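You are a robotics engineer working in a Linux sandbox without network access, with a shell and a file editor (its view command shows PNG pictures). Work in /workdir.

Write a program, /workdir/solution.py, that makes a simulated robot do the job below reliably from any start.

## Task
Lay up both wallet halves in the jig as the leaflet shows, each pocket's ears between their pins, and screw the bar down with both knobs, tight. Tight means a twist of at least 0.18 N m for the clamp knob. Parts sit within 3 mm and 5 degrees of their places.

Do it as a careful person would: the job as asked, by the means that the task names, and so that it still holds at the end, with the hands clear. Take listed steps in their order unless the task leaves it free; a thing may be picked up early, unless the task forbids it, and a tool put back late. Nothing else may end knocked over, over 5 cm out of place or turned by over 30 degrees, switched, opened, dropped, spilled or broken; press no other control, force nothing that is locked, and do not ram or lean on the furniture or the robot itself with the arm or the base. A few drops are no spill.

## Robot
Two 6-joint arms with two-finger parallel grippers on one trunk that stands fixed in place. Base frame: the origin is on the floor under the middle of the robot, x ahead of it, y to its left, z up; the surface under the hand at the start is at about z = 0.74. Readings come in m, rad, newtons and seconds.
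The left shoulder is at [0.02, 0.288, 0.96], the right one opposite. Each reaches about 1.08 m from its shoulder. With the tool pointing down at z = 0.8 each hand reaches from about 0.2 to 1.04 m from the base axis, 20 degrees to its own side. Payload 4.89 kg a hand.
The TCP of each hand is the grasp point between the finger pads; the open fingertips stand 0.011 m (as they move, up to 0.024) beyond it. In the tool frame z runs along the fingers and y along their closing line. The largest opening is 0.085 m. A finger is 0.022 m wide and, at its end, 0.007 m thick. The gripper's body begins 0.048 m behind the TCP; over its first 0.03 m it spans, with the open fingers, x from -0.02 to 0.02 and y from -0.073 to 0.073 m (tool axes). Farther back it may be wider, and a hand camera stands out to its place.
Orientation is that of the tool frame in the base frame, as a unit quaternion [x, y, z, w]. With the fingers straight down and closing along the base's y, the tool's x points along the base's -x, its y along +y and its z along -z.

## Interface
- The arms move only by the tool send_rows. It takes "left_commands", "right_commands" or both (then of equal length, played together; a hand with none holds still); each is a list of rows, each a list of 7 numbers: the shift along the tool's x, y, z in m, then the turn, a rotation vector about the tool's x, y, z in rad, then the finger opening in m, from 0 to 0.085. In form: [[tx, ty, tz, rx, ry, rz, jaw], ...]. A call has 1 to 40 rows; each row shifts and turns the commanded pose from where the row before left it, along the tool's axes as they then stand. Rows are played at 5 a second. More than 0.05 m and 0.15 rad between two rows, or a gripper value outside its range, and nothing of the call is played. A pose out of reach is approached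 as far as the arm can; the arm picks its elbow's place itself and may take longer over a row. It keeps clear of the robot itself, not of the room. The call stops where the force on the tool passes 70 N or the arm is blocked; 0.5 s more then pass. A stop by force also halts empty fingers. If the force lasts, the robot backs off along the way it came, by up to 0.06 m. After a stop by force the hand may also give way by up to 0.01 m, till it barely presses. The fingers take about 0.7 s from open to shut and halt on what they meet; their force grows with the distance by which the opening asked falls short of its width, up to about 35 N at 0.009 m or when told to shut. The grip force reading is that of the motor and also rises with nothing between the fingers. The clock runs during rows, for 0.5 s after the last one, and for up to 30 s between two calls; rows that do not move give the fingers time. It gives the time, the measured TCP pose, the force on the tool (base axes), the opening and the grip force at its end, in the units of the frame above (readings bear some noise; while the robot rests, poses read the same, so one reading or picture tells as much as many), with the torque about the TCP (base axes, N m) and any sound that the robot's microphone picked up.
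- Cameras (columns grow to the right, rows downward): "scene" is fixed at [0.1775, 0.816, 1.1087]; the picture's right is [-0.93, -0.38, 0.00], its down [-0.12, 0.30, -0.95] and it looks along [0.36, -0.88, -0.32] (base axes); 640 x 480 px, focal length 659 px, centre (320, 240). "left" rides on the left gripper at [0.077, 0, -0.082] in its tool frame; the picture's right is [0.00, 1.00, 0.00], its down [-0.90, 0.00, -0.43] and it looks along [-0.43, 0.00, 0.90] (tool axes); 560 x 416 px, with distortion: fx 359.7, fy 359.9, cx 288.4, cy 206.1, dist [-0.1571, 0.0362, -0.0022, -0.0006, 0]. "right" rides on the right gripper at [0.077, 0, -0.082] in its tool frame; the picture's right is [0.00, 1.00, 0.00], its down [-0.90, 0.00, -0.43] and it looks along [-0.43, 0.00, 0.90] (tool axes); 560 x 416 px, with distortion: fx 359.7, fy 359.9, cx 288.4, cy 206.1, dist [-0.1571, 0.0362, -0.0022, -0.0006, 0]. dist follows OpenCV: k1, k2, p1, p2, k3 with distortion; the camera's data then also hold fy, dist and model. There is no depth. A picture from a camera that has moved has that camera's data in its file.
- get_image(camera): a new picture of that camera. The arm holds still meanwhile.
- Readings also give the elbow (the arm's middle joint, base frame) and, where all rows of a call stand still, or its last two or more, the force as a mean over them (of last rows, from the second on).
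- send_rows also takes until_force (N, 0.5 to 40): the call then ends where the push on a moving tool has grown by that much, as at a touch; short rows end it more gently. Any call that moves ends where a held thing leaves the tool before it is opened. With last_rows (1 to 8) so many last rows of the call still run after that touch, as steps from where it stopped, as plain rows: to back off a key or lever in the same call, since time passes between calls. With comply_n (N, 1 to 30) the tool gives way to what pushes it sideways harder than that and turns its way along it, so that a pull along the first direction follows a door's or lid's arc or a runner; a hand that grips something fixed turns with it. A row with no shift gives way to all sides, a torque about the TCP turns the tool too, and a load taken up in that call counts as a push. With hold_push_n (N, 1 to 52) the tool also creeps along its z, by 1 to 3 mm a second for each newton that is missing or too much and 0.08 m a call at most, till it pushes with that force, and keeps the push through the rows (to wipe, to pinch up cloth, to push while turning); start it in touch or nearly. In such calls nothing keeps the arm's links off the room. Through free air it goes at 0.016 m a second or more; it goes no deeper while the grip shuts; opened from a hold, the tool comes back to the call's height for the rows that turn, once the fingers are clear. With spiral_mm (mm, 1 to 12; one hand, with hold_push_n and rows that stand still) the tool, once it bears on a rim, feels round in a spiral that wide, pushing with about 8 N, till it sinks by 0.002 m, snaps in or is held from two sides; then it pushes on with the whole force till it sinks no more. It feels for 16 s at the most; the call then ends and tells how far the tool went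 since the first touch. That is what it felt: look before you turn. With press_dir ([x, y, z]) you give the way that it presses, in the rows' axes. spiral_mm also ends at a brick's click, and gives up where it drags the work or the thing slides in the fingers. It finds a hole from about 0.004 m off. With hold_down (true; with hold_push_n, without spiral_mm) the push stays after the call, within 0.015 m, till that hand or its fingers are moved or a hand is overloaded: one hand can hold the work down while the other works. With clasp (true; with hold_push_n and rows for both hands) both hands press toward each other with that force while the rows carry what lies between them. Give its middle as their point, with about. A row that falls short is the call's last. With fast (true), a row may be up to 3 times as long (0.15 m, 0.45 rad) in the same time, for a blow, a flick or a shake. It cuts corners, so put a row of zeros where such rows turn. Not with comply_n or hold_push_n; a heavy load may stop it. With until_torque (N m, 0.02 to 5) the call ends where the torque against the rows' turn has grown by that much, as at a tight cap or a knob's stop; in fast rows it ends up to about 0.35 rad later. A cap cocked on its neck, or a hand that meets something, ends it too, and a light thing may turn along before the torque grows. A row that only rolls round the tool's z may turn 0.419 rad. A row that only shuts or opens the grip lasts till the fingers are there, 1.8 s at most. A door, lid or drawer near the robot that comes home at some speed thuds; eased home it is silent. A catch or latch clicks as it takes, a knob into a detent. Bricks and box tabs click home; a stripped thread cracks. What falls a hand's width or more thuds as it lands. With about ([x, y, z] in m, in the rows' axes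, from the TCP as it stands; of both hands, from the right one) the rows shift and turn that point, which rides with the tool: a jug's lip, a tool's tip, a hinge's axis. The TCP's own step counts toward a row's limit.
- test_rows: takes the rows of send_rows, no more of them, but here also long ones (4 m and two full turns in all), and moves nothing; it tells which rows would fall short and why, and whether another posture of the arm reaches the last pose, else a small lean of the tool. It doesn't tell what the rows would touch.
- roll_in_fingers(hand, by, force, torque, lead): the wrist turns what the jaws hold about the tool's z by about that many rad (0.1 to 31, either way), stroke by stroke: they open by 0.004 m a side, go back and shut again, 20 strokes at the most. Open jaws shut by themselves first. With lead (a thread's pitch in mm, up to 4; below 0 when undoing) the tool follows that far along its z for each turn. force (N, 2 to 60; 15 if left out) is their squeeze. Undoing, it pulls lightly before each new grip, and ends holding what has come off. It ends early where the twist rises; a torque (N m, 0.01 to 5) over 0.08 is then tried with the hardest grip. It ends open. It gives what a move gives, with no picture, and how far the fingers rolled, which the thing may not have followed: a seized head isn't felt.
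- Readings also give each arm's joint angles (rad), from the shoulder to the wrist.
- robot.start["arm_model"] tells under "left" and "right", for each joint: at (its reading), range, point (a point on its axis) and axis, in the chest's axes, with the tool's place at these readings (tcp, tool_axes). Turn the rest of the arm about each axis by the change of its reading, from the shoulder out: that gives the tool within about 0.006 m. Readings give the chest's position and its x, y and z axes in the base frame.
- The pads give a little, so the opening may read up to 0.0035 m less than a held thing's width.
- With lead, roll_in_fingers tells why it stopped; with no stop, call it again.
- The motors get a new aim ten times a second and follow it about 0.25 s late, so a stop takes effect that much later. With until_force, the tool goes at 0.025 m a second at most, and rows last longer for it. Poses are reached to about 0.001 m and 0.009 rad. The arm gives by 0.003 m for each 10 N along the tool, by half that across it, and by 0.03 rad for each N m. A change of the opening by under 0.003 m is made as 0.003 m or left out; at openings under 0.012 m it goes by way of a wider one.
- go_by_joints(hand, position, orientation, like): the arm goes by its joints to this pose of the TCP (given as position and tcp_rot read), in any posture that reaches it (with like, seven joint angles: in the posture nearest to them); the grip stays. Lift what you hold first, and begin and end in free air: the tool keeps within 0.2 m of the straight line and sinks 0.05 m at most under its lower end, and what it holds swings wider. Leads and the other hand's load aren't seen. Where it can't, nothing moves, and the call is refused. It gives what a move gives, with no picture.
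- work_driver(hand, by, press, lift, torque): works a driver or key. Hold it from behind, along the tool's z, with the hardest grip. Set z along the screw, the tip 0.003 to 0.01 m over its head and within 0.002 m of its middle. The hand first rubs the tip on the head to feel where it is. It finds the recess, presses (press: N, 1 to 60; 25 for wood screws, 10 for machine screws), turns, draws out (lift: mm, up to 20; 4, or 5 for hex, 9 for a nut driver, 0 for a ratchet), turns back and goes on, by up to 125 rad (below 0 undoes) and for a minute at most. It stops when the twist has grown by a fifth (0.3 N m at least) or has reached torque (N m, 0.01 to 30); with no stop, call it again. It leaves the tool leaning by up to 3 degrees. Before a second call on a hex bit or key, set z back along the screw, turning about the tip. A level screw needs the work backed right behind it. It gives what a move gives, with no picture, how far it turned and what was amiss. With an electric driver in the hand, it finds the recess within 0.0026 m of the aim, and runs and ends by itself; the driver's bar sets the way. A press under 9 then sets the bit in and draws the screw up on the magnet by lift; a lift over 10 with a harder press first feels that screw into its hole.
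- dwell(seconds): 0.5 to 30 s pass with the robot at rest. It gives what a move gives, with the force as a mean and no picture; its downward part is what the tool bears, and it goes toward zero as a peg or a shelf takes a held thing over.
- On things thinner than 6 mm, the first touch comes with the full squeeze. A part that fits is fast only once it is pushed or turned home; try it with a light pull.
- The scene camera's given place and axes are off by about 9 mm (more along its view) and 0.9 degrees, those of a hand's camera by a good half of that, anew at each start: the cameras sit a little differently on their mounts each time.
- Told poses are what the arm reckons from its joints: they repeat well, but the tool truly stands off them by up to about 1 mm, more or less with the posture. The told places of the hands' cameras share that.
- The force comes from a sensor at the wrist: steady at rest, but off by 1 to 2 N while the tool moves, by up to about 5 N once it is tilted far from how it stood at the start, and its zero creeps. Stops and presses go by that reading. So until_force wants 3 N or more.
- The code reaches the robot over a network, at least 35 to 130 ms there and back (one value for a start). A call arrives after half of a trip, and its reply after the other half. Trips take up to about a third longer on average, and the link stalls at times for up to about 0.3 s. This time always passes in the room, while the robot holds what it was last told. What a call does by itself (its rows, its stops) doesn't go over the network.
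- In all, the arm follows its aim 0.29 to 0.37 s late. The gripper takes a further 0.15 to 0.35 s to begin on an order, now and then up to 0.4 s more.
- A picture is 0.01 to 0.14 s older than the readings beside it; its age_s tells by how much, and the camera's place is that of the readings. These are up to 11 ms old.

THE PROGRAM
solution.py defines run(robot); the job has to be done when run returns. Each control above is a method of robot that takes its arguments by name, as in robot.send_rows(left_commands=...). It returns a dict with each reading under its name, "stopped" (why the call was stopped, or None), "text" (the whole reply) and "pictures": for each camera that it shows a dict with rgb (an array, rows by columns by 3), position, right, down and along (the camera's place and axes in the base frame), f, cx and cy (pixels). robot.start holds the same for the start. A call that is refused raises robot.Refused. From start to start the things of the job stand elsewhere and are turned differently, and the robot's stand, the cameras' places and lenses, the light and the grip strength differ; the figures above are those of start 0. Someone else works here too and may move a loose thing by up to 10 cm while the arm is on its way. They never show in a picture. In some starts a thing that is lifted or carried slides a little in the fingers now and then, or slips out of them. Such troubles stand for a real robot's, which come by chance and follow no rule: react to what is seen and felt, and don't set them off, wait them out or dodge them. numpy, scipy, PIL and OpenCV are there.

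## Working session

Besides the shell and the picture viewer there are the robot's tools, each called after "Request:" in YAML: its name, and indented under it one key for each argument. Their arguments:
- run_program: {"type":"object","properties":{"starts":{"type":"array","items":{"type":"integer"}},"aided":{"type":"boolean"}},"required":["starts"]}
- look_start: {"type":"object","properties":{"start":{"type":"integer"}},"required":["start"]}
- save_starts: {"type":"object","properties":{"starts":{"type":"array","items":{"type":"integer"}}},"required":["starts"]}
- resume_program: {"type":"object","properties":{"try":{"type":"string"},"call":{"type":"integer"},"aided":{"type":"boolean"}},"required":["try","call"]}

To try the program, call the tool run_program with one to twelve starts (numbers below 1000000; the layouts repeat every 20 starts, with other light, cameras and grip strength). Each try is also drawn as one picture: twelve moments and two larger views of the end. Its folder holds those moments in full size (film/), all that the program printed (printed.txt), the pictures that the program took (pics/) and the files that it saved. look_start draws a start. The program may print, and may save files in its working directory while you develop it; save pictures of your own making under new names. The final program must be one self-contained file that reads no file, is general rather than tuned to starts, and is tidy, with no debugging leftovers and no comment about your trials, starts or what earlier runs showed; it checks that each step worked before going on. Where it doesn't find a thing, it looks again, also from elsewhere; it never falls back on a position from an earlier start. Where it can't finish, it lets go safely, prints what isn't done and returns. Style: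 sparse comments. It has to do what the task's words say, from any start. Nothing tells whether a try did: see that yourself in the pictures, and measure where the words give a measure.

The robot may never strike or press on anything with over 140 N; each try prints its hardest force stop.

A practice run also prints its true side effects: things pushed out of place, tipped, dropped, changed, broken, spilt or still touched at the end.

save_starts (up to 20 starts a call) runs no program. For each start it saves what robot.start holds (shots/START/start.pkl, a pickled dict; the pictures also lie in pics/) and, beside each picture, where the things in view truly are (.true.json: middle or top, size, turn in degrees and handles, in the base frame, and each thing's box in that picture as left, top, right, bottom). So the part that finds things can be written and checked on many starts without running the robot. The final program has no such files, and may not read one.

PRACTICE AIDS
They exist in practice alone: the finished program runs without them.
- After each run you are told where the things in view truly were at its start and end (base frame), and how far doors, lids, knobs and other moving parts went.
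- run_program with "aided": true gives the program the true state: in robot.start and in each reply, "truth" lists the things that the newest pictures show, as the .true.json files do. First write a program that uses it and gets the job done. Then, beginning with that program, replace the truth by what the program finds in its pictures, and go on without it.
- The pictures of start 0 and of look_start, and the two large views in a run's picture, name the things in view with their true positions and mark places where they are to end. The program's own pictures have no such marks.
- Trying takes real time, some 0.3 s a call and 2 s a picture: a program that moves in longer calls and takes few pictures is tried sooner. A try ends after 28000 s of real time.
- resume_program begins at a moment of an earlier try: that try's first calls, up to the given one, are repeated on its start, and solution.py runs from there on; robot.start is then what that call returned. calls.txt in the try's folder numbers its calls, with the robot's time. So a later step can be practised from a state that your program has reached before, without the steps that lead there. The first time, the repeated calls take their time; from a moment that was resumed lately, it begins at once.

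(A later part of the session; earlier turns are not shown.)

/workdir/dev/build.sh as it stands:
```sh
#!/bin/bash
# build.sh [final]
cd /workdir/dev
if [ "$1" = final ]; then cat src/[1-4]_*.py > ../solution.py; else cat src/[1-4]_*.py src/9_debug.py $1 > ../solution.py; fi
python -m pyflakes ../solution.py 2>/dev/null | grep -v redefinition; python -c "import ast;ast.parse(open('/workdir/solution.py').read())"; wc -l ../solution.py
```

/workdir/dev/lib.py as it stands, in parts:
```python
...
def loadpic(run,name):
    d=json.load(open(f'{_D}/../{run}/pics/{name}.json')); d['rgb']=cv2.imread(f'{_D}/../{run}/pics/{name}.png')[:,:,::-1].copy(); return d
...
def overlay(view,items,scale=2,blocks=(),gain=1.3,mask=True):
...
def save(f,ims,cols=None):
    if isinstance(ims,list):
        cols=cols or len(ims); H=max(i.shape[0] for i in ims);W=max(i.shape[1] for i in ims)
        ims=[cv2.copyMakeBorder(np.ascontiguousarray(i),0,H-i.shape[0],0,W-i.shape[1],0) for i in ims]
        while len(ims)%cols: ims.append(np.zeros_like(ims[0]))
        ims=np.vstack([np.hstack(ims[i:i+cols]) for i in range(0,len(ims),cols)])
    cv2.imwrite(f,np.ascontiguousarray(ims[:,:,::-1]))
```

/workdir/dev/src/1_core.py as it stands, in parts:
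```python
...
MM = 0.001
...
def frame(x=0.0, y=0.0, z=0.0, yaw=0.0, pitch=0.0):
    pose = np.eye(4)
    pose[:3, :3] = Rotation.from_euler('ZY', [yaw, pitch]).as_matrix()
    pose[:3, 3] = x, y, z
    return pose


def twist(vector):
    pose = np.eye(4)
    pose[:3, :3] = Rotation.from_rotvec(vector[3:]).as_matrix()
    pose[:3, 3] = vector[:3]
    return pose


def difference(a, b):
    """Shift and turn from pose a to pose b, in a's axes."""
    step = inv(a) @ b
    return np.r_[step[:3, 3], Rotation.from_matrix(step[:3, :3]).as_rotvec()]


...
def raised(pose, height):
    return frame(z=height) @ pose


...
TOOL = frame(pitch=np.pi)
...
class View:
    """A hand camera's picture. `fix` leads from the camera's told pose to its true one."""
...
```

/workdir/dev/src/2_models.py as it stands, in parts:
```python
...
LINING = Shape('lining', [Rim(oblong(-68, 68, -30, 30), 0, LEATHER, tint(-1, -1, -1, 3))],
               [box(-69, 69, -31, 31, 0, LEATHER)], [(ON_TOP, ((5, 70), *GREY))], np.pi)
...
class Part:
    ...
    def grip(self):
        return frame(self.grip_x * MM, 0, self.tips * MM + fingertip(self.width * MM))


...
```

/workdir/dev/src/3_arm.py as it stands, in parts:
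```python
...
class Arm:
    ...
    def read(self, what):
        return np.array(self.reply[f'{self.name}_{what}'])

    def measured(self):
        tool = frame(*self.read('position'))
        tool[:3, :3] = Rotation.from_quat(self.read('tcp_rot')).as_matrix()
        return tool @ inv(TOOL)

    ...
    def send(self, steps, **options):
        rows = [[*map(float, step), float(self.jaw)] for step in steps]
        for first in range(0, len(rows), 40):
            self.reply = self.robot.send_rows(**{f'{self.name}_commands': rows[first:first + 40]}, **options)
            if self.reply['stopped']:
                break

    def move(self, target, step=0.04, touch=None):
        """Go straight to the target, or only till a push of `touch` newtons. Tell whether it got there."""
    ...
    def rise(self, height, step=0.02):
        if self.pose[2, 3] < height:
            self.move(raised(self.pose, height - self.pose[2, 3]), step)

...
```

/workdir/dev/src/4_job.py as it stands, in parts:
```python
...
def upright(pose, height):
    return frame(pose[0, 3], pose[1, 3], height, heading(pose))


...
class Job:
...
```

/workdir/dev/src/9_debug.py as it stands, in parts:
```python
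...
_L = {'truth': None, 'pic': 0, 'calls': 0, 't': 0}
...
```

```bash
cd /workdir && head -60 runs/012_start32/printed.txt; ls runs/012_start32/pics | head -70; cat runs/012_start32/calls.txt | sed -n 1,60p | cut -c1-160
```

```text
[3 4s] jig (625.1 19.4 740.0|y-0.25 p0.00 r0.00)   TRUE err [ 0.1 -0.6  0. ] yaw -90.0 tilt 0
[13 31s] calibrated left [ 0.1 -0.4 -3.1 -5.3 -0.1 -2.8] (625.2 19.3 740.0|y-0.05 p0.00 r0.00) q0.96 [0.94 0.98 1.09]   TRUE err [ 0.2 -0.7  0. ] yaw -90.0 tilt 0
[17 41s] jig (617.4 23.1 740.0|y0.28 p-0.00 r0.00)   TRUE err [-7.6  3.1  0. ] yaw -90.0 tilt 0
[27 67s] calibrated right [-4.4  0.9  8.4 -5.1  2.7  3.8] (623.6 20.0 740.0|y0.10 p0.00 r0.00) q0.97 [0.93 0.98 1.1 ]   TRUE err [-1.4 -0.   0. ] yaw -90.0 tilt 0
[31 74s] FIND left lining (615.7 429.0 756.6|y177.15 p-0.23 r-0.26) q1.00/130   TRUE err [ 1.7 -1.  -1.6] yaw -93.0 tilt 0
[33 79s]   fit look_closely (615.0 428.8 757.9|y-2.92 p-0.05 r0.10) q1.00/130 inhand (21.0 -1.6 -59.4|y-0.01 p-0.18 r-0.39)   TRUE err [ 1.  -1.2 -0.3] yaw -93.0 tilt 0
[36 83s]   fit look_closely (615.0 428.8 758.1|y-2.91 p-0.22 r-0.00) q1.00/76 inhand (21.9 0.5 -15.1|y-0.01 p-0.07 r-0.09)   TRUE err [ 1.  -1.2 -0.1] yaw -93.0 tilt 0
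[40 93s]   fit align (625.0 76.3 839.9|y0.34 p0.20 r-0.29) q0.90/52 inhand (21.5 -0.1 -15.0|y0.14 p0.04 r-0.15)   TRUE err [ 1.  -0.7 -0.3] yaw -90.0 tilt 2
[40 93s]   jig (625.4 19.6 739.9|y-0.04 p-0.01 r0.04) q0.97/217
[40 93s]   aligned [-2.4   0.78 -0.04 -5.74  3.66  6.62]
[42 95s]   fit align (628.0 75.5 784.6|y-0.27 p-0.50 r-0.46) q0.88/50 inhand (21.7 -0.1 -14.7|y0.05 p-0.28 r-0.61)   TRUE err [ 1.  -1.5  0.4] yaw -90.0 tilt 1
[42 95s]   jig (625.1 19.3 740.1|y-0.06 p-0.04 r0.01) q0.90/139
[44 97s]   fit align (627.2 74.9 784.4|y-0.14 p0.17 r0.02) q0.88/52 inhand (21.7 -0.0 -15.0|y0.15 p0.12 r-0.53)   TRUE err [ 1.2 -1.1  0.2] yaw -90.0 tilt 1
[44 97s]   jig (625.2 19.2 740.2|y-0.04 p-0.04 r0.00) q0.87/137
[44 97s]   aligned [ 0.01 -0.28  0.12  0.33  3.7  -1.81]
[46 101s]   inserted [0.605  0.0762 0.7877] [0.2 0.2 0.6] 0.0601
[50 106s]   fit inspect (626.0 73.7 774.1|y0.09 p0.94 r0.10) q0.71/81 inhand (21.2 -1.8 -62.5|y-0.11 p0.49 r-0.16)   TRUE err [-1.  -2.3  6.9] yaw -90.0 tilt 0
[50 106s]   jig (625.2 19.3 739.9|y-0.03 p0.00 r0.03) q0.91/220
[50 106s] INSPECT left lining [-1.3 -1.6  7.2  1.1 16.4  2.1]
[50 106s] TROUBLE the lining does not lie in its place
[53 109s]   fit look_closely (625.8 73.7 774.6|y0.20 p1.07 r0.04) q0.71/81 inhand (22.4 0.2 -60.1|y-0.01 p0.18 r0.04)   TRUE err [-1.2 -2.3  7.4] yaw -90.0 tilt 0
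[56 113s]   fit look_closely None best q0.65 inhand None 
[56 113s] TROUBLE the lining is not where it was
[59 117s]   fit look_closely (625.8 73.4 774.7|y0.10 p1.20 r0.35) q0.71/82 inhand (22.5 -0.1 -59.0|y-0.08 p0.29 r0.35)   TRUE err [-1.2 -2.6  7.5] yaw -90.0 tilt 0
[62 121s]   fit look_closely None best q0.64 inhand None 
[62 121s] TROUBLE the lining is not where it was
[65 124s]   fit look_closely (625.5 73.3 775.2|y0.11 p1.45 r0.27) q0.71/83 inhand (22.3 0.1 -59.4|y-0.17 p0.47 r0.25)   TRUE err [-1.4 -2.7  8. ] yaw -90.0 tilt 0
[68 129s]   fit look_closely None best q0.63 inhand None 
[68 129s] TROUBLE the lining is not where it was
[71 132s]   fit look_closely (626.2 73.5 774.1|y-0.17 p0.74 r-0.22) q0.72/85 inhand (22.6 -0.3 -60.8|y0.15 p-0.40 r-0.26)   TRUE err [-0.8 -2.5  6.9] yaw -90.0 tilt 0
[74 136s]   fit look_closely None best q0.62 inhand None 
[74 136s] TROUBLE the lining is not where it was
[77 140s]   fit look_closely (626.6 74.2 772.7|y-0.03 p0.09 r-0.13) q0.74/85 inhand (23.7 0.3 -61.7|y0.15 p-0.80 r-0.26)   TRUE err [-0.4 -1.8  5.5] yaw -90.0 tilt 0
[80 144s]   fit look_closely None best q0.62 inhand None 
[80 144s] TROUBLE the lining is not where it was
Not done: the lining is not where it was
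[83 152s] END
000_left.json
000_left.png
000_right.json
000_right.png
000_scene.json
000_scene.png
003_left.json
003_left.png
006_left.json
006_left.png
008_left.json
008_left.png
011_left.json
011_left.png
014_left.json
014_left.png
016_left.json
016_left.png
022_right.json
022_right.png
025_right.json
025_right.png
027_right.json
027_right.png
030_right.json
030_right.png
033_right.json
033_right.png
035_right.json
035_right.png
041_left.json
041_left.png
043_left.json
043_left.png
047_left.json
047_left.png
053_left.json
053_left.png
055_left.json
055_left.png
057_left.json
057_left.png
064_left.json
064_left.png
068_left.json
068_left.png
071_left.json
071_left.png
075_left.json
075_left.png
078_left.json
078_left.png
082_left.json
082_left.png
085_left.json
085_left.png
089_left.json
089_left.png
092_left.json
092_left.png
096_left.json
096_left.png
099_left.json
099_left.png
1 1.9 s send_rows
2 4.4 s send_rows
3 4.4 s get_image
4 10.7 s send_rows
5 10.8 s get_image
6 15.4 s send_rows
7 15.5 s get_image
8 20.8 s send_rows
9 20.8 s get_image
10 26.1 s send_rows
11 26.2 s get_image
12 30.9 s send_rows
13 30.9 s get_image
14 32.6 s send_rows
15 36.9 s send_rows
16 40.6 s send_rows
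17 40.6 s get_image
18 46.9 s send_rows
19 46.9 s get_image
20 51.6 s send_rows
21 51.7 s get_image
22 57.0 s send_rows
23 57.0 s get_image
24 62.3 s send_rows
25 62.4 s get_image
26 67.1 s send_rows
27 67.1 s get_image
28 68.8 s send_rows
29 73.1 s send_rows
30 74.4 s send_rows
31 74.4 s get_image
32 78.8 s send_rows
33 78.8 s get_image
34 80.3 s send_rows
35 82.8 s send_rows
36 82.9 s get_image
37 85.0 s send_rows
38 87.8 s send_rows
39 93.2 s send_rows
40 93.3 s get_image
41 95.2 s send_rows
42 95.2 s get_image
43 96.7 s send_rows
44 96.8 s get_image
45 98.2 s send_rows
46 100.9 s send_rows
47 102.2 s send_rows
48 104.7 s send_rows
49 106.0 s send_rows
50 106.0 s get_image
51 107.6 s send_rows
52 108.9 s send_rows
53 108.9 s get_image
54 110.6 s send_rows
55 113.1 s send_rows
56 113.1 s get_image
57 115.4 s send_rows
58 116.7 s send_rows
59 116.7 s get_image
60 118.4 s send_rows
```

```bash
cd /workdir/dev && cat > t6.py <<'E'
from lib import *
fixL=twist(np.array([0.1,-0.4,-3.1,-5.3,-0.1,-2.8])*MM); bal=np.array([.94,.98,1.09])
v=View(loadpic('runs/012_start32','064_left'),fixL,0.068,bal)
jig=frame(.6252,.0193,.74,np.radians(-.03))
place=frame(2*MM,56*MM,27*MM)
im0=cv2.resize(np.clip(v.image*1.3,0,255).astype(np.uint8),None,fx=2,fy=2,interpolation=cv2.INTER_CUBIC)[::-1,::-1]
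save('m.png',[im0,overlay(v,[(LINING,jig@place)])],1)
E
python t6.py
```

```text
(no output)
```

View /workdir/dev/m.png

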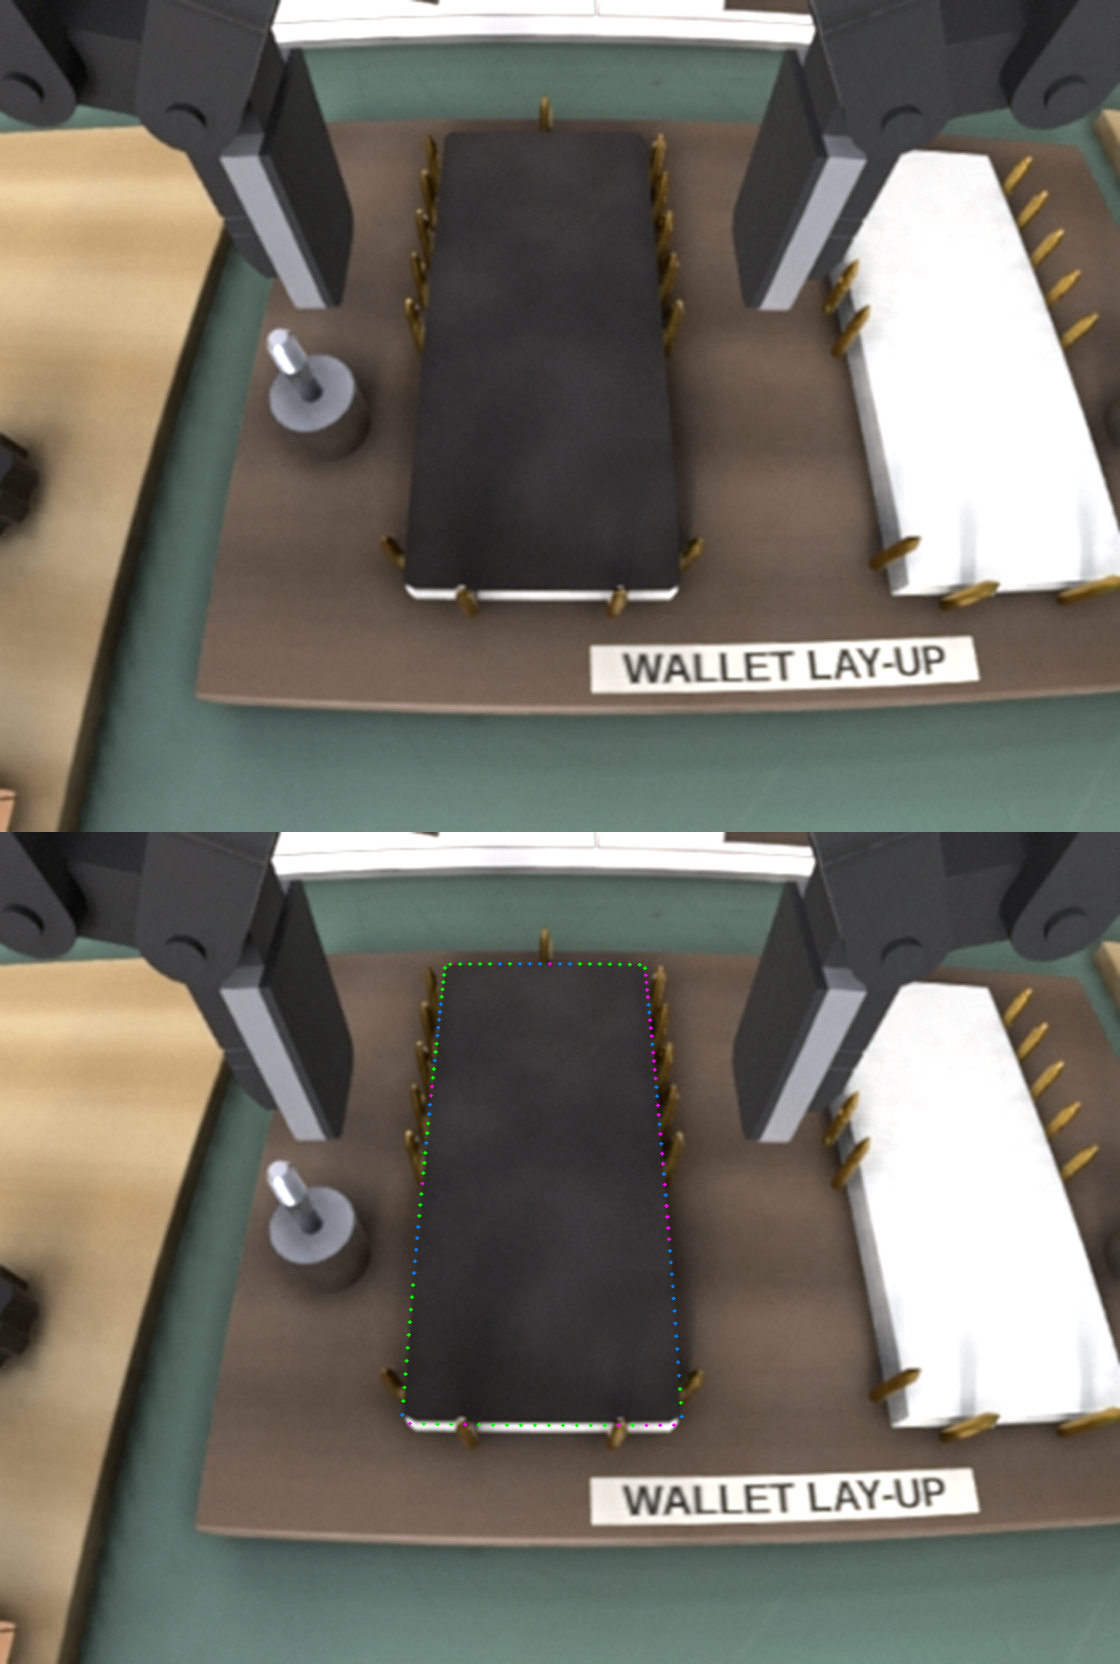

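```bash
cd /workdir/dev && cat > x1.py <<'E'

import pickle as _pk
_rec = []
def _keep(job, arm, part, place, tag, hold=None):
    picture = job.robot.get_image(camera=arm.name)['pictures'][arm.name]
    _rec.append(dict(tag=tag, arm=arm.name, part=part.shape.name, place=place, jig=job.jig, fix=arm.fix, balance=arm.balance, gap=float(arm.read('finger_gap')), picture=dict(picture), laid=[(s.name, p) for s, p in job.laid], truth=_L['truth'], hold=hold))
    _pk.dump(_rec, open('rec.pkl', 'wb'))
_ins = Job.insert
def _insert(self, arm, part, place, hold):
    _ins(self, arm, part, place, hold)
    _keep(self, arm, part, place, 'held', hold)
Job.insert = _insert
def _inspect(self, arm, part, place):
    arm.rise(arm.pose[2, 3] + 45 * MM, 0.01)
    base = upright(self.jig @ place @ part.grip, self.jig[2, 3] + place[2, 3] + part.grip[2, 3])
    arm.move(raised(base, 0.055)); _keep(self, arm, part, place, 'above')
    arm.move(frame(-0.02, arm.side * 0.06, 0.08) @ base); _keep(self, arm, part, place, 'out')
    return place
Job.inspect = _inspect
E
./build.sh x1.py
```

```text
870 ../solution.py
```

Request:
run_program:
  starts: [32]
  aided: true

```text
start 32: the program ran to its end; ended at 894 s after 571 calls; force stops 0; side effects: none; picture: runs/013_start32/film.png
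truly, at the start (base frame, m): wallet jig middle [0.625, 0.02, 0.77], turned -90.0 degrees; black lining middle [0.614, 0.43, 0.759], turned -93.0 degrees; tan skived pocket middle [0.475, 0.335, 0.759], turned -93.0 degrees; natural skived pocket middle [0.47, 0.233, 0.759], turned -93.0 degrees; tan skived pocket middle [0.48, 0.437, 0.759], turned -93.0 degrees; red tooled pocket middle [0.589, 0.329, 0.759], turned -93.0 degrees; black lining middle [0.621, -0.39, 0.759], turned -91.0 degrees; tan skived pocket middle [0.487, -0.388, 0.759], turned -91.0 degrees; natural skived pocket middle [0.489, -0.184, 0.759], turned -91.0 degrees; tan skived pocket middle [0.488, -0.286, 0.759], turned -91.0 degrees; red tooled pocket middle [0.602, -0.287, 0.759], turned -91.0 degrees; clamp bar middle [0.728, -0.289, 0.757], turned -91.0 degrees; clamp knob middle [0.584, 0.227, 0.757], turned -93.0 degrees; clamp knob middle [0.603, -0.185, 0.757], turned -91.0 degrees; parts board middle [0.577, 0.33, 0.749], turned -93.0 degrees; parts board middle [0.59, -0.287, 0.749], turned -91.0 degrees
truly, at the end (base frame, m): wallet jig middle [0.625, 0.02, 0.77], turned -90.0 degrees; black lining middle [0.627, 0.076, 0.768], turned -90.0 degrees; tan skived pocket middle [0.608, 0.076, 0.773], turned -90.0 degrees; natural skived pocket middle [0.622, 0.077, 0.771], turned -90.0 degrees; tan skived pocket middle [0.636, 0.076, 0.769], turned -90.0 degrees; red tooled pocket middle [0.598, 0.076, 0.774], turned -90.0 degrees; black lining middle [0.627, -0.036, 0.768], turned -90.0 degrees; tan skived pocket middle [0.608, -0.036, 0.772], turned -90.0 degrees; natural skived pocket middle [0.622, -0.036, 0.771], turned -90.0 degrees; tan skived pocket middle [0.636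, -0.036, 0.769], turned -90.0 degrees; red tooled pocket middle [0.598, -0.036, 0.774], turned -90.0 degrees; clamp bar middle [0.603, 0.02, 0.784], turned -90.0 degrees; clamp knob middle [0.584, 0.227, 0.757], turned -93.0 degrees; clamp knob middle [0.603, -0.185, 0.757], turned -91.0 degrees; parts board middle [0.577, 0.33, 0.749], turned -93.0 degrees; parts board middle [0.59, -0.287, 0.749], turned -91.0 degrees
t 0
[519 817s]   jig (623.5 20.2 739.9|y0.10 p-0.05 r0.08) q0.76/112
[521 819s]   fit align (601.6 20.4 804.3|y89.98 p0.32 r-0.02) q0.97/50 inhand (42.0 0.2 -26.1|y0.06 p-0.17 r0.46)   TRUE err [-1.4 -0.6  1.3] yaw -90.0 tilt 1
[521 819s]   jig (623.5 20.3 740.0|y0.10 p-0.02 r0.07) q0.79/114
[521 819s]   aligned [ 0.23 -0.08  0.28  0.03  6.84 -2.12]
[523 825s]   ROBOT send_rows ["stopped in row 21 (right hand): the force on the tool changed by as much as was asked; the commanded pose now lies on the row's line, as far along as the tool got"] [0.6027, -0.0228, 0.8026] [-0.5, 0.0, 1.1] 0.0239
[523 825s]   inserted [ 0.6027 -0.0228  0.8026] [-0.5  0.   1.1] 0.0239
[533 838s] FIND left knob (589.1 221.9 737.2|y-2.41 p-1.61 r-0.64) q0.93/60   TRUE err [  4.9  -5.  -11.8] yaw -93.0 tilt 0
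[535 843s]   fit look_closely (588.5 226.2 744.3|y-2.86 p-4.26 r-0.08) q0.87/56 inhand (-1.4 4.4 -64.6|y-0.60 p-2.90 r0.60)   TRUE err [ 4.  -0.8 -4.7] yaw -93.0 tilt 0
[538 847s]   fit look_closely None best q0.65 inhand None 
[538 847s] TROUBLE the knob is not where it was
[541 851s]   fit look_closely (588.4 226.4 744.4|y-2.71 p-4.31 r0.07) q0.87/56 inhand (-1.9 5.8 -64.5|y0.05 p-2.92 r0.82)   TRUE err [ 3.8 -0.6 -4.6] yaw -93.0 tilt 0
[544 855s]   fit look_closely None best q0.63 inhand None 
[544 855s] TROUBLE the knob is not where it was
[547 859s]   fit look_closely (588.3 226.3 744.2|y-2.88 p-3.23 r-0.08) q0.88/57 inhand (-1.8 5.3 -65.3|y-0.54 p-1.35 r0.77)   TRUE err [ 3.8 -0.7 -4.8] yaw -93.0 tilt 0
[550 863s]   fit look_closely None best q0.68 inhand None 
[550 863s] TROUBLE the knob is not where it was
[553 867s]   fit look_closely (588.6 226.5 744.0|y-2.75 p-3.71 r0.11) q0.88/57 inhand (-1.3 5.2 -65.0|y-0.05 p-2.17 r0.91)   TRUE err [ 4.1 -0.5 -5.1] yaw -93.0 tilt 0
[556 871s]   fit look_closely None best q0.65 inhand None 
[556 871s] TROUBLE the knob is not where it was
[559 875s]   fit look_closely (588.5 226.4 744.3|y-2.69 p-4.10 r0.20) q0.85/55 inhand (-2.2 4.5 -65.0|y-0.38 p-2.37 r0.72)   TRUE err [ 3.9 -0.6 -4.7] yaw -93.0 tilt 0
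[562 879s]   fit look_closely None best q0.63 inhand None 
[562 879s] TROUBLE the knob is not where it was
[565 883s]   fit look_closely (588.9 226.0 744.1|y-3.01 p-5.06 r-0.20) q0.87/56 inhand (-1.1 4.4 -65.2|y-0.79 p-3.44 r0.30)   TRUE err [ 4.2 -1.  -4.9] yaw -93.0 tilt 0
[568 887s]   fit look_closely None best q0.63 inhand None 
[568 887s] TROUBLE the knob is not where it was
Not done: the knob is not where it was
[571 894s] END
```

```bash
cd /workdir; grep -v "  jig" runs/013_start32/printed.txt | sed -n 5,130p | cut -c1-210
```

```text
[31 73s] FIND left lining (614.8 428.7 757.1|y177.36 p-0.60 r-0.19) q1.00/130   TRUE err [ 0.8 -1.3 -1.1] yaw -93.0 tilt 0
[33 78s]   fit look_closely (614.8 428.9 757.6|y-2.80 p0.03 r-0.05) q1.00/130 inhand (22.3 -0.4 -59.7|y-0.62 p-0.46 r-0.41)   TRUE err [ 0.8 -1.1 -0.6] yaw -93.0 tilt 0
[36 82s]   fit look_closely (615.1 429.0 758.0|y-2.81 p-0.16 r0.05) q1.00/76 inhand (22.5 -0.3 -15.4|y-0.03 p-0.34 r0.11)   TRUE err [ 1.1 -1.  -0.2] yaw -93.0 tilt 0
[40 92s]   fit align (623.0 76.6 839.9|y-0.01 p-0.34 r0.21) q0.92/52 inhand (22.3 0.3 -15.5|y0.20 p-0.28 r0.19)   TRUE err [ 0.  -0.4 -0.3] yaw -90.0 tilt 1
[42 94s]   fit align (627.7 75.1 840.7|y-0.03 p0.12 r-0.14) q0.91/52 inhand (22.3 0.3 -15.5|y0.20 p-0.22 r0.11)   TRUE err [ 0.7 -0.9 -0.5] yaw -90.0 tilt 1
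[42 94s]   aligned [ 0.48 -0.31  0.63 -2.53  1.75 -1.51]
[44 96s]   fit align (627.1 75.8 783.7|y-0.09 p-0.25 r-0.39) q0.86/49 inhand (22.3 0.3 -15.2|y0.13 p-0.57 r-0.14)   TRUE err [ 1.1 -1.2  0.5] yaw -90.0 tilt 1
[46 97s]   fit align (627.6 75.2 784.5|y0.44 p0.27 r0.06) q0.89/51 inhand (22.3 0.3 -15.4|y0.15 p-0.35 r-0.11)   TRUE err [ 0.6 -0.8  0.3] yaw -90.0 tilt 1
[48 99s]   fit align (626.8 75.4 784.4|y-0.32 p-0.56 r-0.41) q0.84/49 inhand (22.4 0.1 -14.5|y-0.10 p-1.20 r-0.56)   TRUE err [ 0.8 -1.6  1.2] yaw -90.0 tilt 1
[50 100s]   fit align (627.0 75.8 784.5|y-0.05 p-0.82 r-0.55) q0.82/47 inhand (22.4 0.0 -14.0|y-0.22 p-1.68 r-1.01)   TRUE err [ 0.9 -1.2  1.3] yaw -90.0 tilt 1
[52 102s]   fit align (627.5 74.9 784.4|y-0.05 p-0.09 r-0.19) q0.86/49 inhand (22.4 0.0 -14.0|y-0.21 p-1.73 r-1.19)   TRUE err [ 0.5 -1.1  1.2] yaw -90.0 tilt 2
[52 102s] TROUBLE the lining could not be lined up
[61 122s] FIND left lining (614.2 429.0 756.6|y177.94 p-0.50 r-0.27) q1.00/130   TRUE err [ 0.2 -1.  -1.6] yaw -92.0 tilt 0
[63 127s]   fit look_closely (613.7 429.1 758.1|y-2.15 p0.03 r-0.19) q1.00/130 inhand (22.1 -2.0 -59.5|y-0.22 p-0.64 r-0.67)   TRUE err [-0.3 -0.9 -0.1] yaw -92.0 tilt 0
[66 131s]   fit look_closely (614.4 429.2 758.2|y-2.19 p-0.20 r-0.31) q1.00/76 inhand (22.5 0.4 -14.8|y-0.27 p-0.14 r-0.58)   TRUE err [ 0.4 -0.8  0. ] yaw -92.0 tilt 0
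[70 141s]   fit align (626.3 74.7 841.8|y0.34 p0.33 r-0.50) q0.86/50 inhand (22.1 0.1 -15.0|y0.10 p0.31 r-0.44)   TRUE err [ 0.3 -1.3 -0.4] yaw -90.0 tilt 1
[70 141s]   aligned [-0.9  -0.6   1.64 -9.11  5.34  4.77]
[72 143s]   fit align (627.6 75.3 784.2|y-0.24 p-0.54 r-0.28) q0.86/50 inhand (22.1 0.0 -14.7|y0.03 p-0.02 r-0.77)   TRUE err [ 0.6 -0.7 -0. ] yaw -90.0 tilt 0
[74 144s]   fit align (627.3 75.6 785.4|y-0.16 p-1.14 r-1.00) q0.87/49 inhand (22.2 -0.2 -13.4|y-0.35 p-1.27 r-1.59)   TRUE err [ 0.3 -1.4  1.2] yaw -90.0 tilt 1
[76 146s]   fit align (626.8 75.4 783.7|y-0.07 p-0.08 r-0.09) q0.82/47 inhand (22.2 -0.1 -13.6|y-0.28 p-1.07 r-1.86)   TRUE err [ 0.8 -0.6  1.5] yaw -90.0 tilt 2
[76 146s]   aligned [-0.18 -0.15 -0.39 -0.96 -0.98 -2.41]
[78 150s]   inserted [0.6047 0.076  0.7876] [0.6 0.3 0.8] 0.0601
[89 162s] FIND right lining (619.5 -389.7 757.5|y-0.58 p0.36 r-0.18) q1.00/130   TRUE err [-1.5  0.3 -0.7] yaw -91.0 tilt 0
[91 166s]   fit look_closely (619.5 -389.4 758.4|y-0.49 p0.19 r-0.14) q0.91/116 inhand (22.2 1.6 -59.8|y0.26 p-0.18 r0.54)   TRUE err [-1.5  0.6  0.2] yaw -91.0 tilt 0
[94 170s]   fit look_closely (619.7 -389.5 758.4|y-0.53 p0.03 r0.22) q0.88/74 inhand (21.7 -0.6 -15.7|y-0.15 p-0.05 r-0.00)   TRUE err [-1.3  0.5  0.2] yaw -91.0 tilt 0
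[98 181s]   fit align (627.2 -35.7 840.0|y-0.18 p0.30 r0.54) q0.85/57 inhand (21.9 0.1 -15.5|y-0.30 p-0.03 r0.13)   TRUE err [-0.8  0.3 -0.2] yaw -90.0 tilt 1
[98 181s]   aligned [ 1.56  0.05  0.03  8.2   4.75 -5.28]
[100 183s]   fit align (625.7 -35.9 784.7|y0.07 p-0.71 r0.19) q0.83/53 inhand (21.9 -0.1 -15.1|y-0.41 p-0.42 r0.35)   TRUE err [-1.3  0.1  0.5] yaw -90.0 tilt 1
[102 185s]   fit align (626.0 -36.1 784.2|y0.15 p0.19 r0.07) q0.80/51 inhand (21.9 -0.1 -15.3|y-0.33 p-0.20 r0.71)   TRUE err [-1.  -0.1 -0. ] yaw -90.0 tilt 1
[104 186s]   fit align (625.4 -35.6 785.1|y-0.12 p-0.53 r-0.18) q0.79/50 inhand (21.9 -0.3 -14.5|y-0.61 p-0.93 r0.47)   TRUE err [-1.6 -0.6  0.9] yaw -90.0 tilt 1
[106 188s]   fit align (625.4 -35.6 785.2|y-0.15 p-0.61 r-0.38) q0.81/51 inhand (21.9 -0.3 -14.5|y-0.64 p-1.00 r0.26)   TRUE err [-1.6 -0.6  1. ] yaw -90.0 tilt 1
[108 189s]   fit align (626.0 -36.0 783.6|y0.15 p0.09 r-0.04) q0.84/53 inhand (21.9 -0.4 -14.3|y-0.73 p-1.20 r0.16)   TRUE err [-1.  -0.   1.4] yaw -89.0 tilt 2
[108 189s] TROUBLE the lining could not be lined up
[117 210s] FIND right lining (621.0 -389.3 758.4|y-0.22 p0.16 r0.07) q1.00/130   TRUE err [-2.  -0.3  0.2] yaw -90.0 tilt 0
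[119 214s]   fit look_closely (621.4 -389.2 758.4|y-0.16 p0.13 r0.08) q0.89/113 inhand (21.0 0.6 -60.7|y-0.12 p0.23 r0.17)   TRUE err [-1.6 -0.2  0.2] yaw -90.0 tilt 0
[122 219s]   fit look_closely (621.4 -389.1 758.3|y-0.17 p0.01 r-0.12) q0.88/74 inhand (21.4 -0.1 -15.7|y-0.14 p0.13 r-0.02)   TRUE err [-1.6 -0.1  0.1] yaw -90.0 tilt 0
[126 228s]   fit align (625.6 -35.7 839.5|y-0.22 p0.22 r0.38) q0.89/58 inhand (21.6 -0.1 -15.9|y-0.15 p0.17 r0.24)   TRUE err [-1.4  0.2  0.3] yaw -90.0 tilt 0
[126 228s]   aligned [-0.28 -0.04 -0.81  5.48  3.21 -5.88]
[128 230s]   fit align (625.8 -36.1 784.6|y0.29 p-0.11 r-0.20) q0.81/53 inhand (21.5 -0.1 -15.8|y-0.15 p0.16 r0.07)   TRUE err [-1.2 -0.1  0.4] yaw -90.0 tilt 0
[128 230s]   aligned [-0.05 -0.18  0.27 -3.39 -0.84  2.53]
[130 235s]   inserted [ 0.6052 -0.0357  0.7875] [ 0.2 -0.4  0.5] 0.0601
[141 248s] FIND left tan pocket (480.8 435.1 756.3|y-2.42 p1.60 r0.61) q1.00/115   TRUE err [ 0.8 -1.9 -1.9] yaw -93.0 tilt 0
[143 253s]   fit look_closely (480.8 435.5 757.6|y-2.79 p0.37 r-0.13) q0.99/110 inhand (-32.6 -0.6 -53.9|y-0.17 p-1.43 r-0.65)   TRUE err [ 0.8 -1.5 -0.6] yaw -93.0 tilt 0
[146 257s]   fit look_closely (480.8 435.7 757.9|y-2.80 p0.11 r-0.07) q1.00/111 inhand (-34.0 0.1 -10.3|y-0.18 p0.11 r0.02)   TRUE err [ 0.8 -1.3 -0.3] yaw -93.0 tilt 0
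[150 268s]   fit align (633.9 75.6 839.7|y-0.14 p0.09 r0.05) q1.00/105 inhand (-34.1 0.2 -10.4|y-0.09 p0.29 r0.34)   TRUE err [-0.1 -0.4 -0.5] yaw -90.0 tilt 0
[150 268s]   aligned [-2.81 -0.21  0.06  1.25  1.94 -2.73]
[152 269s]   fit align (637.2 76.2 784.6|y0.28 p0.25 r0.36) q0.99/104 inhand (-34.1 0.2 -10.2|y-0.08 p0.49 r0.38)   TRUE err [ 0.2 -0.8  0.4] yaw -90.0 tilt 0
[154 271s]   fit align (637.1 76.4 783.3|y0.25 p-0.05 r-0.06) q1.00/105 inhand (-34.1 0.1 -10.2|y-0.09 p0.48 r0.40)   TRUE err [ 0.1 -0.6  0.1] yaw -90.0 tilt 1
[156 272s]   fit align (636.9 74.8 784.5|y0.26 p0.40 r-0.33) q0.99/104 inhand (-34.1 0.2 -10.2|y-0.09 p0.52 r0.40)   TRUE err [-0.  -1.1  0.3] yaw -90.0 tilt 0
[158 274s]   fit align (636.5 75.7 783.5|y-0.11 p0.22 r0.04) q0.99/103 inhand (-34.1 0.2 -10.2|y-0.08 p0.43 r0.33)   TRUE err [ 0.5 -0.3  0.3] yaw -90.0 tilt 0
[160 275s]   fit align (636.9 75.6 784.3|y0.38 p0.28 r-0.03) q0.98/102 inhand (-34.1 0.2 -10.2|y-0.08 p0.50 r0.27)   TRUE err [-0.1 -1.4  0.1] yaw -90.0 tilt 0
[160 275s] TROUBLE the tan pocket could not be lined up
[169 296s] FIND left tan pocket (482.1 435.0 756.4|y-2.50 p1.61 r0.55) q1.00/112   TRUE err [ 0.1 -1.  -1.8] yaw -93.0 tilt 0
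[171 302s]   fit look_closely (481.9 435.3 757.7|y-2.86 p0.40 r-0.10) q1.00/111 inhand (-32.6 -0.1 -53.1|y-0.29 p-1.24 r-0.44)   TRUE err [-0.1 -0.7 -0.5] yaw -93.0 tilt 0
[174 305s]   fit look_closely (482.1 435.2 757.7|y-2.87 p0.07 r-0.10) q0.98/109 inhand (-33.7 0.4 -10.8|y-0.31 p-0.00 r-0.27)   TRUE err [ 0.1 -0.8 -0.5] yaw -93.0 tilt 0
[178 315s]   fit align (636.1 75.6 839.9|y-0.32 p0.03 r-0.47) q0.98/102 inhand (-33.8 0.3 -10.8|y-0.38 p0.15 r-0.44)   TRUE err [ 0.1 -1.4 -0.3] yaw -90.0 tilt 1
[178 315s]   aligned [-0.65  0.45 -0.02 -8.98 -1.3  -6.52]
[180 317s]   fit align (636.1 75.7 784.4|y0.20 p0.50 r-0.16) q0.99/103 inhand (-33.8 0.3 -10.6|y-0.37 p0.33 r-0.55)   TRUE err [ 0.1 -0.3  0.2] yaw -90.0 tilt 0
[182 318s]   fit align (637.1 74.7 784.2|y0.19 p0.11 r0.07) q0.99/104 inhand (-33.8 0.3 -10.6|y-0.37 p0.38 r-0.61)   TRUE err [ 0.1 -1.3  0. ] yaw -90.0 tilt 0
[184 320s]   fit align (637.4 75.7 784.2|y0.17 p0.10 r0.11) q1.00/105 inhand (-33.8 0.3 -10.6|y-0.40 p0.37 r-0.56)   TRUE err [ 0.4 -1.3  0. ] yaw -90.0 tilt 0
[184 320s]   aligned [ 0.2   0.17  0.11  3.88 -1.51 -0.12]
[186 324s]   inserted [0.6701 0.0764 0.7796] [0.5 0.5 1.3] 0.0749
[197 337s] FIND right tan pocket (486.6 -286.6 757.0|y-0.51 p0.59 r-0.46) q1.00/114   TRUE err [-1.4 -0.6 -1.2] yaw -91.0 tilt 0
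[199 342s]   fit look_closely (486.7 -286.4 758.0|y-0.50 p0.35 r-0.01) q1.00/112 inhand (-33.9 0.2 -53.3|y-0.03 p-0.23 r0.60)   TRUE err [-1.3 -0.4 -0.2] yaw -91.0 tilt 0
[202 346s]   fit look_closely (486.6 -286.2 758.2|y-0.52 p0.16 r0.03) q0.99/110 inhand (-33.9 0.2 -10.6|y-0.01 p0.00 r-0.26)   TRUE err [-1.4 -0.2 -0. ] yaw -91.0 tilt 0
[206 356s]   fit align (637.9 -36.3 840.0|y-0.21 p-0.10 r-0.53) q0.97/100 inhand (-34.1 0.1 -10.8|y-0.18 p-0.11 r-0.73)   TRUE err [-1.1 -0.3 -0.2] yaw -90.0 tilt 1
[206 356s]   aligned [  2.61  -0.31  -0.06 -10.39  -1.55  -5.08]
[208 358s]   fit align (635.2 -35.8 783.6|y0.30 p0.16 r0.23) q0.96/102 inhand (-34.1 0.1 -10.8|y-0.16 p0.28 r-0.67)   TRUE err [-0.8  0.2 -0.6] yaw -90.0 tilt 0
[208 358s]   aligned [ 0.   -0.18 -0.46  2.95  0.57  2.41]
[210 362s]   inserted [ 0.6705 -0.0363  0.7796] [ 0.  -0.4  0.6] 0.0749
[221 374s] FIND left natural pocket (470.5 231.4 757.7|y-2.69 p-1.18 r0.09) q0.99/98   TRUE err [ 0.5 -1.6 -0.5] yaw -93.0 tilt 0
[223 380s]   fit look_closely (470.8 232.2 757.8|y-2.80 p0.52 r-0.14) q0.98/109 inhand (-35.5 1.3 -55.1|y-0.21 p1.68 r0.07)   TRUE err [ 0.8 -0.8 -0.4] yaw -93.0 tilt 0
[226 384s]   fit look_closely (470.6 232.0 758.1|y-2.83 p0.40 r-0.37) q0.96/104 inhand (-34.6 0.4 -10.3|y0.14 p0.59 r-0.50)   TRUE err [ 0.6 -1.  -0.1] yaw -93.0 tilt 0
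[230 392s]   fit align (620.5 76.8 840.3|y-0.08 p0.46 r-1.02) q0.99/104 inhand (-34.8 0.1 -10.3|y-0.11 p0.64 r-0.80)   TRUE err [ 0.5 -1.2  0.1] yaw -90.0 tilt 1
[230 392s]   aligned [ -2.35   1.39   0.31 -16.85   8.32  -1.73]
[232 394s]   fit align (622.9 75.0 783.7|y-0.07 p-0.07 r0.04) q0.99/107 inhand (-34.8 0.2 -10.2|y-0.09 p0.65 r-0.95)   TRUE err [-0.1 -1.   0.5] yaw -90.0 tilt 1
[234 395s]   fit align (623.0 75.0 783.9|y-0.06 p-0.07 r0.02) q0.99/106 inhand (-34.8 0.2 -10.2|y-0.09 p0.65 r-0.96)   TRUE err [-0.  -1.   0.7] yaw -90.0 tilt 1
[236 396s]   fit align (623.6 76.0 784.5|y0.41 p0.62 r0.13) q0.99/106 inhand (-34.8 0.2 -10.2|y-0.11 p0.64 r-0.99)   TRUE err [ 0.6 -1.   0.3] yaw -90.0 tilt 0
[238 398s]   fit align (622.5 75.3 784.2|y0.40 p0.32 r-0.28) q0.99/107 inhand (-34.8 0.2 -10.2|y-0.11 p0.64 r-0.99)   TRUE err [ 0.5 -0.7  0. ] yaw -90.0 tilt 0
[240 399s]   fit align (622.7 75.7 783.8|y-0.11 p-0.07 r-0.07) q0.99/106 inhand (-34.8 0.2 -10.2|y-0.11 p0.65 r-1.05)   TRUE err [ 0.7 -1.3 -0.4] yaw -90.0 tilt 1
[240 399s] TROUBLE the natural pocket could not be lined up
[249 418s] FIND left natural pocket (471.2 230.4 757.7|y-3.08 p-0.53 r0.46) q0.99/96   TRUE err [ 0.2 -1.6 -0.5] yaw -93.0 tilt 0
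[251 424s]   fit look_closely (470.7 230.8 758.0|y-3.18 p0.55 r-0.03) q0.97/106 inhand (-33.9 0.8 -56.2|y-0.27 p0.89 r-0.35)   TRUE err [-0.3 -1.2 -0.2] yaw -93.0 tilt 0
[254 428s]   fit look_closely (470.8 230.8 757.9|y-3.20 p0.32 r-0.28) q0.98/107 inhand (-35.0 0.3 -10.2|y0.21 p0.29 r-0.30)   TRUE err [-0.2 -1.2 -0.3] yaw -93.0 tilt 0
[258 436s]   fit align (622.5 76.3 840.1|y0.12 p0.50 r-1.06) q0.99/105 inhand (-35.2 0.1 -10.2|y-0.04 p0.38 r-0.74)   TRUE err [ 0.5 -0.7 -0.1] yaw -90.0 tilt 1
[258 436s]   aligned [ -0.16   0.98   0.16 -18.41   7.45   1.27]
[260 437s]   fit align (622.5 75.2 783.6|y0.13 p-0.14 r0.01) q0.99/106 inhand (-35.2 0.1 -10.1|y-0.03 p0.35 r-0.84)   TRUE err [ 0.5 -0.8  0.4] yaw -90.0 tilt 1
[262 439s]   fit align (623.5 75.6 783.9|y0.15 p-0.11 r-0.06) q0.99/106 inhand (-35.2 0.1 -10.1|y-0.03 p0.39 r-0.89)   TRUE err [ 0.5 -1.4  0.7] yaw -90.0 tilt 1
[264 440s]   fit align (622.8 75.1 784.3|y0.14 p0.53 r0.15) q1.00/108 inhand (-35.2 0.1 -10.1|y-0.02 p0.34 r-0.82)   TRUE err [ 0.8 -0.9  0.1] yaw -90.0 tilt 0
[264 440s]   aligned [-0.23 -0.34  0.11  3.52  6.92 -0.17]
[266 444s]   inserted [0.6574 0.0768 0.781 ] [0.6 0.8 0.9] 0.0749
[277 457s] FIND right natural pocket (487.2 -184.1 757.5|y-0.59 p-0.65 r-0.76) q0.99/114   TRUE err [-1.8 -0.1 -0.7] yaw -91.0 tilt 0
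[279 463s]   fit look_closely (487.9 -184.3 757.9|y-0.51 p0.47 r-0.16) q0.99/110 inhand (-34.9 -1.2 -54.2|y0.44 p1.15 r0.17)   TRUE err [-1.1 -0.3 -0.3] yaw -91.0 tilt 0
[282 467s]   fit look_closely (487.6 -184.3 758.1|y-0.50 p0.27 r0.01) q0.98/108 inhand (-34.3 0.6 -10.8|y-0.03 p0.19 r0.20)   TRUE err [-1.4 -0.3 -0.1] yaw -91.0 tilt 0
[286 474s]   fit align (622.0 -35.9 839.5|y0.10 p0.19 r-0.67) q0.97/103 inhand (-34.5 0.3 -11.0|y-0.40 p0.30 r-0.45)   TRUE err [-1.   0.1  0.3] yaw -90.0 tilt 1
[286 474s]   aligned [  0.46   0.14  -0.07 -12.55   2.83   0.89]
[288 476s]   fit align (621.7 -35.9 784.7|y0.12 p0.12 r-0.08) q0.97/103 inhand (-34.5 0.3 -10.9|y-0.40 p0.29 r-0.52)   TRUE err [-1.2  0.1  0.5] yaw -90.0 tilt 0
[290 478s]   fit align (621.8 -35.5 784.4|y-0.41 p0.11 r-0.11) q0.97/103 inhand (-34.5 0.3 -10.9|y-0.40 p0.30 r-0.54)   TRUE err [-1.2  0.5  0.2] yaw -90.0 tilt 0
[292 479s]   fit align (621.1 -36.3 783.8|y0.13 p0.11 r-0.08) q0.97/103 inhand (-34.5 0.3 -10.9|y-0.39 p0.28 r-0.51)   TRUE err [-0.9 -0.2  0.6] yaw -90.0 tilt 0
[294 480s]   fit align (621.1 -36.4 783.8|y0.12 p0.09 r-0.07) q0.97/103 inhand (-34.5 0.3 -10.9|y-0.40 p0.26 r-0.49)   TRUE err [-0.9 -0.4  0.6] yaw -90.0 tilt 0
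[296 482s]   fit align (621.4 -35.3 785.2|y0.11 p0.39 r0.32) q0.97/103 inhand (-34.5 0.3 -10.9|y-0.40 p0.29 r-0.53)   TRUE err [-1.6 -0.3  0. ] yaw -90.0 tilt 0
[296 482s] TROUBLE the natural pocket could not be lined up
[305 500s] FIND right natural pocket (487.8 -184.6 757.5|y-0.69 p-0.63 r-0.93) q0.99/114   TRUE err [-1.2  0.4 -0.7] yaw -91.0 tilt 0
[307 506s]   fit look_closely (488.0 -184.7 757.9|y-0.67 p0.54 r0.12) q0.98/108 inhand (-34.1 1.0 -54.1|y-0.17 p0.94 r1.01)   TRUE err [-1.   0.3 -0.3] yaw -91.0 tilt 0
[310 510s]   fit look_closely (488.0 -184.9 758.2|y-0.67 p0.32 r0.00) q0.94/104 inhand (-34.3 -0.3 -10.9|y0.38 p0.43 r0.47)   TRUE err [-1.   0.1 -0. ] yaw -91.0 tilt 0
[312 511s]   fit look_closely (488.1 -184.9 758.1|y-0.66 p0.29 r0.09) q0.95/106 inhand (-34.3 -0.0 -9.9|y-0.11 p0.54 r-0.15)   TRUE err [-0.9  0.1 -0.1] yaw -91.0 tilt 0
[316 520s]   fit align (620.3 -35.8 840.3|y0.40 p0.54 r0.36) q0.96/103 inhand (-34.4 0.1 -8.9|y-0.01 p0.57 r-0.14)   TRUE err [-0.7  0.2  0.1] yaw -90.0 tilt 1
[316 520s]   aligned [-1.28 -0.11  0.15  6.18  8.27  6.04]
[318 522s]   fit align (621.6 -36.2 784.5|y-0.05 p-0.14 r-0.06) q0.97/105 inhand (-34.4 0.1 -8.9|y-0.01 p0.58 r-0.09)   TRUE err [-1.4 -0.2  0.3] yaw -90.0 tilt 0
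[318 522s]   aligned [ 0.11 -0.07  0.34 -2.51 -5.42  1.04]
[320 526s]   inserted [ 0.6567 -0.0366  0.7796] [-0.4  0.   1.1] 0.0749
[331 539s] FIND left tan pocket (475.7 333.4 757.4|y-2.79 p2.10 r-0.96) q1.00/100   TRUE err [ 0.7 -1.5 -0.8] yaw -93.0 tilt 0
[333 544s]   fit look_closely (475.6 333.9 757.9|y-2.83 p0.31 r-0.02) q1.00/111 inhand (-31.3 0.6 -54.8|y0.12 p-1.92 r0.98)   TRUE err [ 0.6 -1.1 -0.3] yaw -93.0 tilt 0
[336 548s]   fit look_closely (475.7 333.7 757.7|y-2.82 p0.03 r-0.03) q1.00/111 inhand (-34.2 0.5 -10.3|y0.09 p-0.02 r0.01)   TRUE err [ 0.7 -1.3 -0.5] yaw -93.0 tilt 0
[340 557s]   fit align (606.6 76.2 840.2|y-0.57 p0.48 r-0.67) q0.99/104 inhand (-34.4 0.2 -10.4|y-0.25 p0.38 r-0.65)   TRUE err [-0.3 -0.8 -0. ] yaw -91.0 tilt 1
[340 557s]   aligned [ -1.52   0.87   0.17 -15.29   6.33 -10.5 ]
[342 559s]   fit align (608.6 75.5 784.1|y0.30 p0.03 r-0.32) q0.97/100 inhand (-34.4 0.3 -10.3|y-0.22 p0.44 r-0.89)   TRUE err [-0.4 -0.5 -0.1] yaw -90.0 tilt 0
[344 560s]   fit align (608.8 75.6 784.1|y-0.20 p-0.20 r-0.78) q0.95/97 inhand (-34.4 0.3 -10.3|y-0.21 p0.61 r-1.63)   TRUE err [ 0.7 -1.4 -0.1] yaw -90.0 tilt 1
[346 562s]   fit align (608.9 75.2 784.4|y0.27 p0.18 r-0.18) q0.96/101 inhand (-34.4 0.3 -10.3|y-0.26 p0.55 r-1.72)   TRUE err [-0.1 -0.7  0.2] yaw -90.0 tilt 1
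[346 562s]   aligned [-0.15 -0.01  0.24 -2.17  4.01  2.66]
[348 566s]   inserted [0.6425 0.076  0.7829] [0.2 0.6 1.7] 0.0749
[359 578s] FIND right tan pocket (485.8 -388.9 756.6|y-0.44 p-0.57 r-0.24) q0.96/111   TRUE err [-1.2 -0.9 -1.6] yaw -91.0 tilt 0
[361 584s]   fit look_closely (485.8 -388.0 757.8|y-0.52 p0.32 r0.02) q0.98/111 inhand (-35.6 1.7 -53.4|y-0.17 p1.07 r0.23)   TRUE err [-1.2 -0.  -0.4] yaw -91.0 tilt 0
[364 588s]   fit look_closely (485.9 -388.4 758.1|y-0.54 p0.29 r-0.04) q0.94/106 inhand (-34.1 -0.8 -10.5|y0.31 p0.34 r0.04)   TRUE err [-1.1 -0.4 -0.1] yaw -91.0 tilt 0
[368 598s]   fit align (607.3 -35.7 839.3|y0.95 p0.36 r0.86) q1.00/105 inhand (-34.4 -0.5 -10.6|y0.88 p0.34 r0.74)   TRUE err [-0.7  0.2  0.1] yaw -89.0 tilt 1
[368 598s]   aligned [ 0.17 -0.09 -0.69 14.38  6.79 14.04]
```

```bash
cd /workdir/dev && cat > x2.py <<'E'

def run(robot):
    np.set_printoptions(suppress=True, linewidth=200, precision=2)
    arm = Arm(robot, 'left')
    cmd = frame(0.62, 0.076, 0.90)
    arm.move(cmd)
    base = [None]
    def rep(tag):
        d = difference(cmd, arm.measured()) * 1e3
        print(f'{tag:28s}', d, (arm.read('joint angles') * 1e3).round(0), flush=True)
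    def mv(v, n=1, tail=1, tag='', **o):
        nonlocal cmd
        v = np.array(v, float) * MM
        steps = []
        for _ in range(n):
            new = cmd @ twist(v / n); steps.append(difference(cmd @ TOOL, new @ TOOL)); cmd = new
        arm.send(steps + [np.zeros(6)] * tail, **o); rep(tag or str(v * 1e3))
    rep('start')
    for _ in range(3): mv([0]*6, tag='zero')
    for _ in range(8): mv([0.3,0,0,0,0,0], tag='x+.3')
    for _ in range(8): mv([-0.3,0,0,0,0,0], tag='x-.3')
    for _ in range(8): mv([0,0.3,0,0,0,0], tag='y+.3')
    for _ in range(8): mv([0,-0.3,0,0,0,0], tag='y-.3')
    for _ in range(3):
        mv([0,0,20,0,0,0], 4, tag='up 20')
        for _ in range(4): mv([0,0,-5,0,0,0], 3, tag='down 5')
    for _ in range(2):
        mv([0,0,20,0,0,0], 4, tag='up 20')
        mv([0,0,-20,0,0,0], 14, tag='down 20 touch', until_force=6)
    for _ in range(4): mv([0,0,0,0,0,5], tag='yaw+5')
    for _ in range(4): mv([0,0,0,0,0,-5], tag='yaw-5')
    mv([0]*6, 10, tag='zero long')
    arm.reply = robot.dwell(seconds=3); rep('dwell')
E
./build.sh x2.py
```

```text
884 ../solution.py
```

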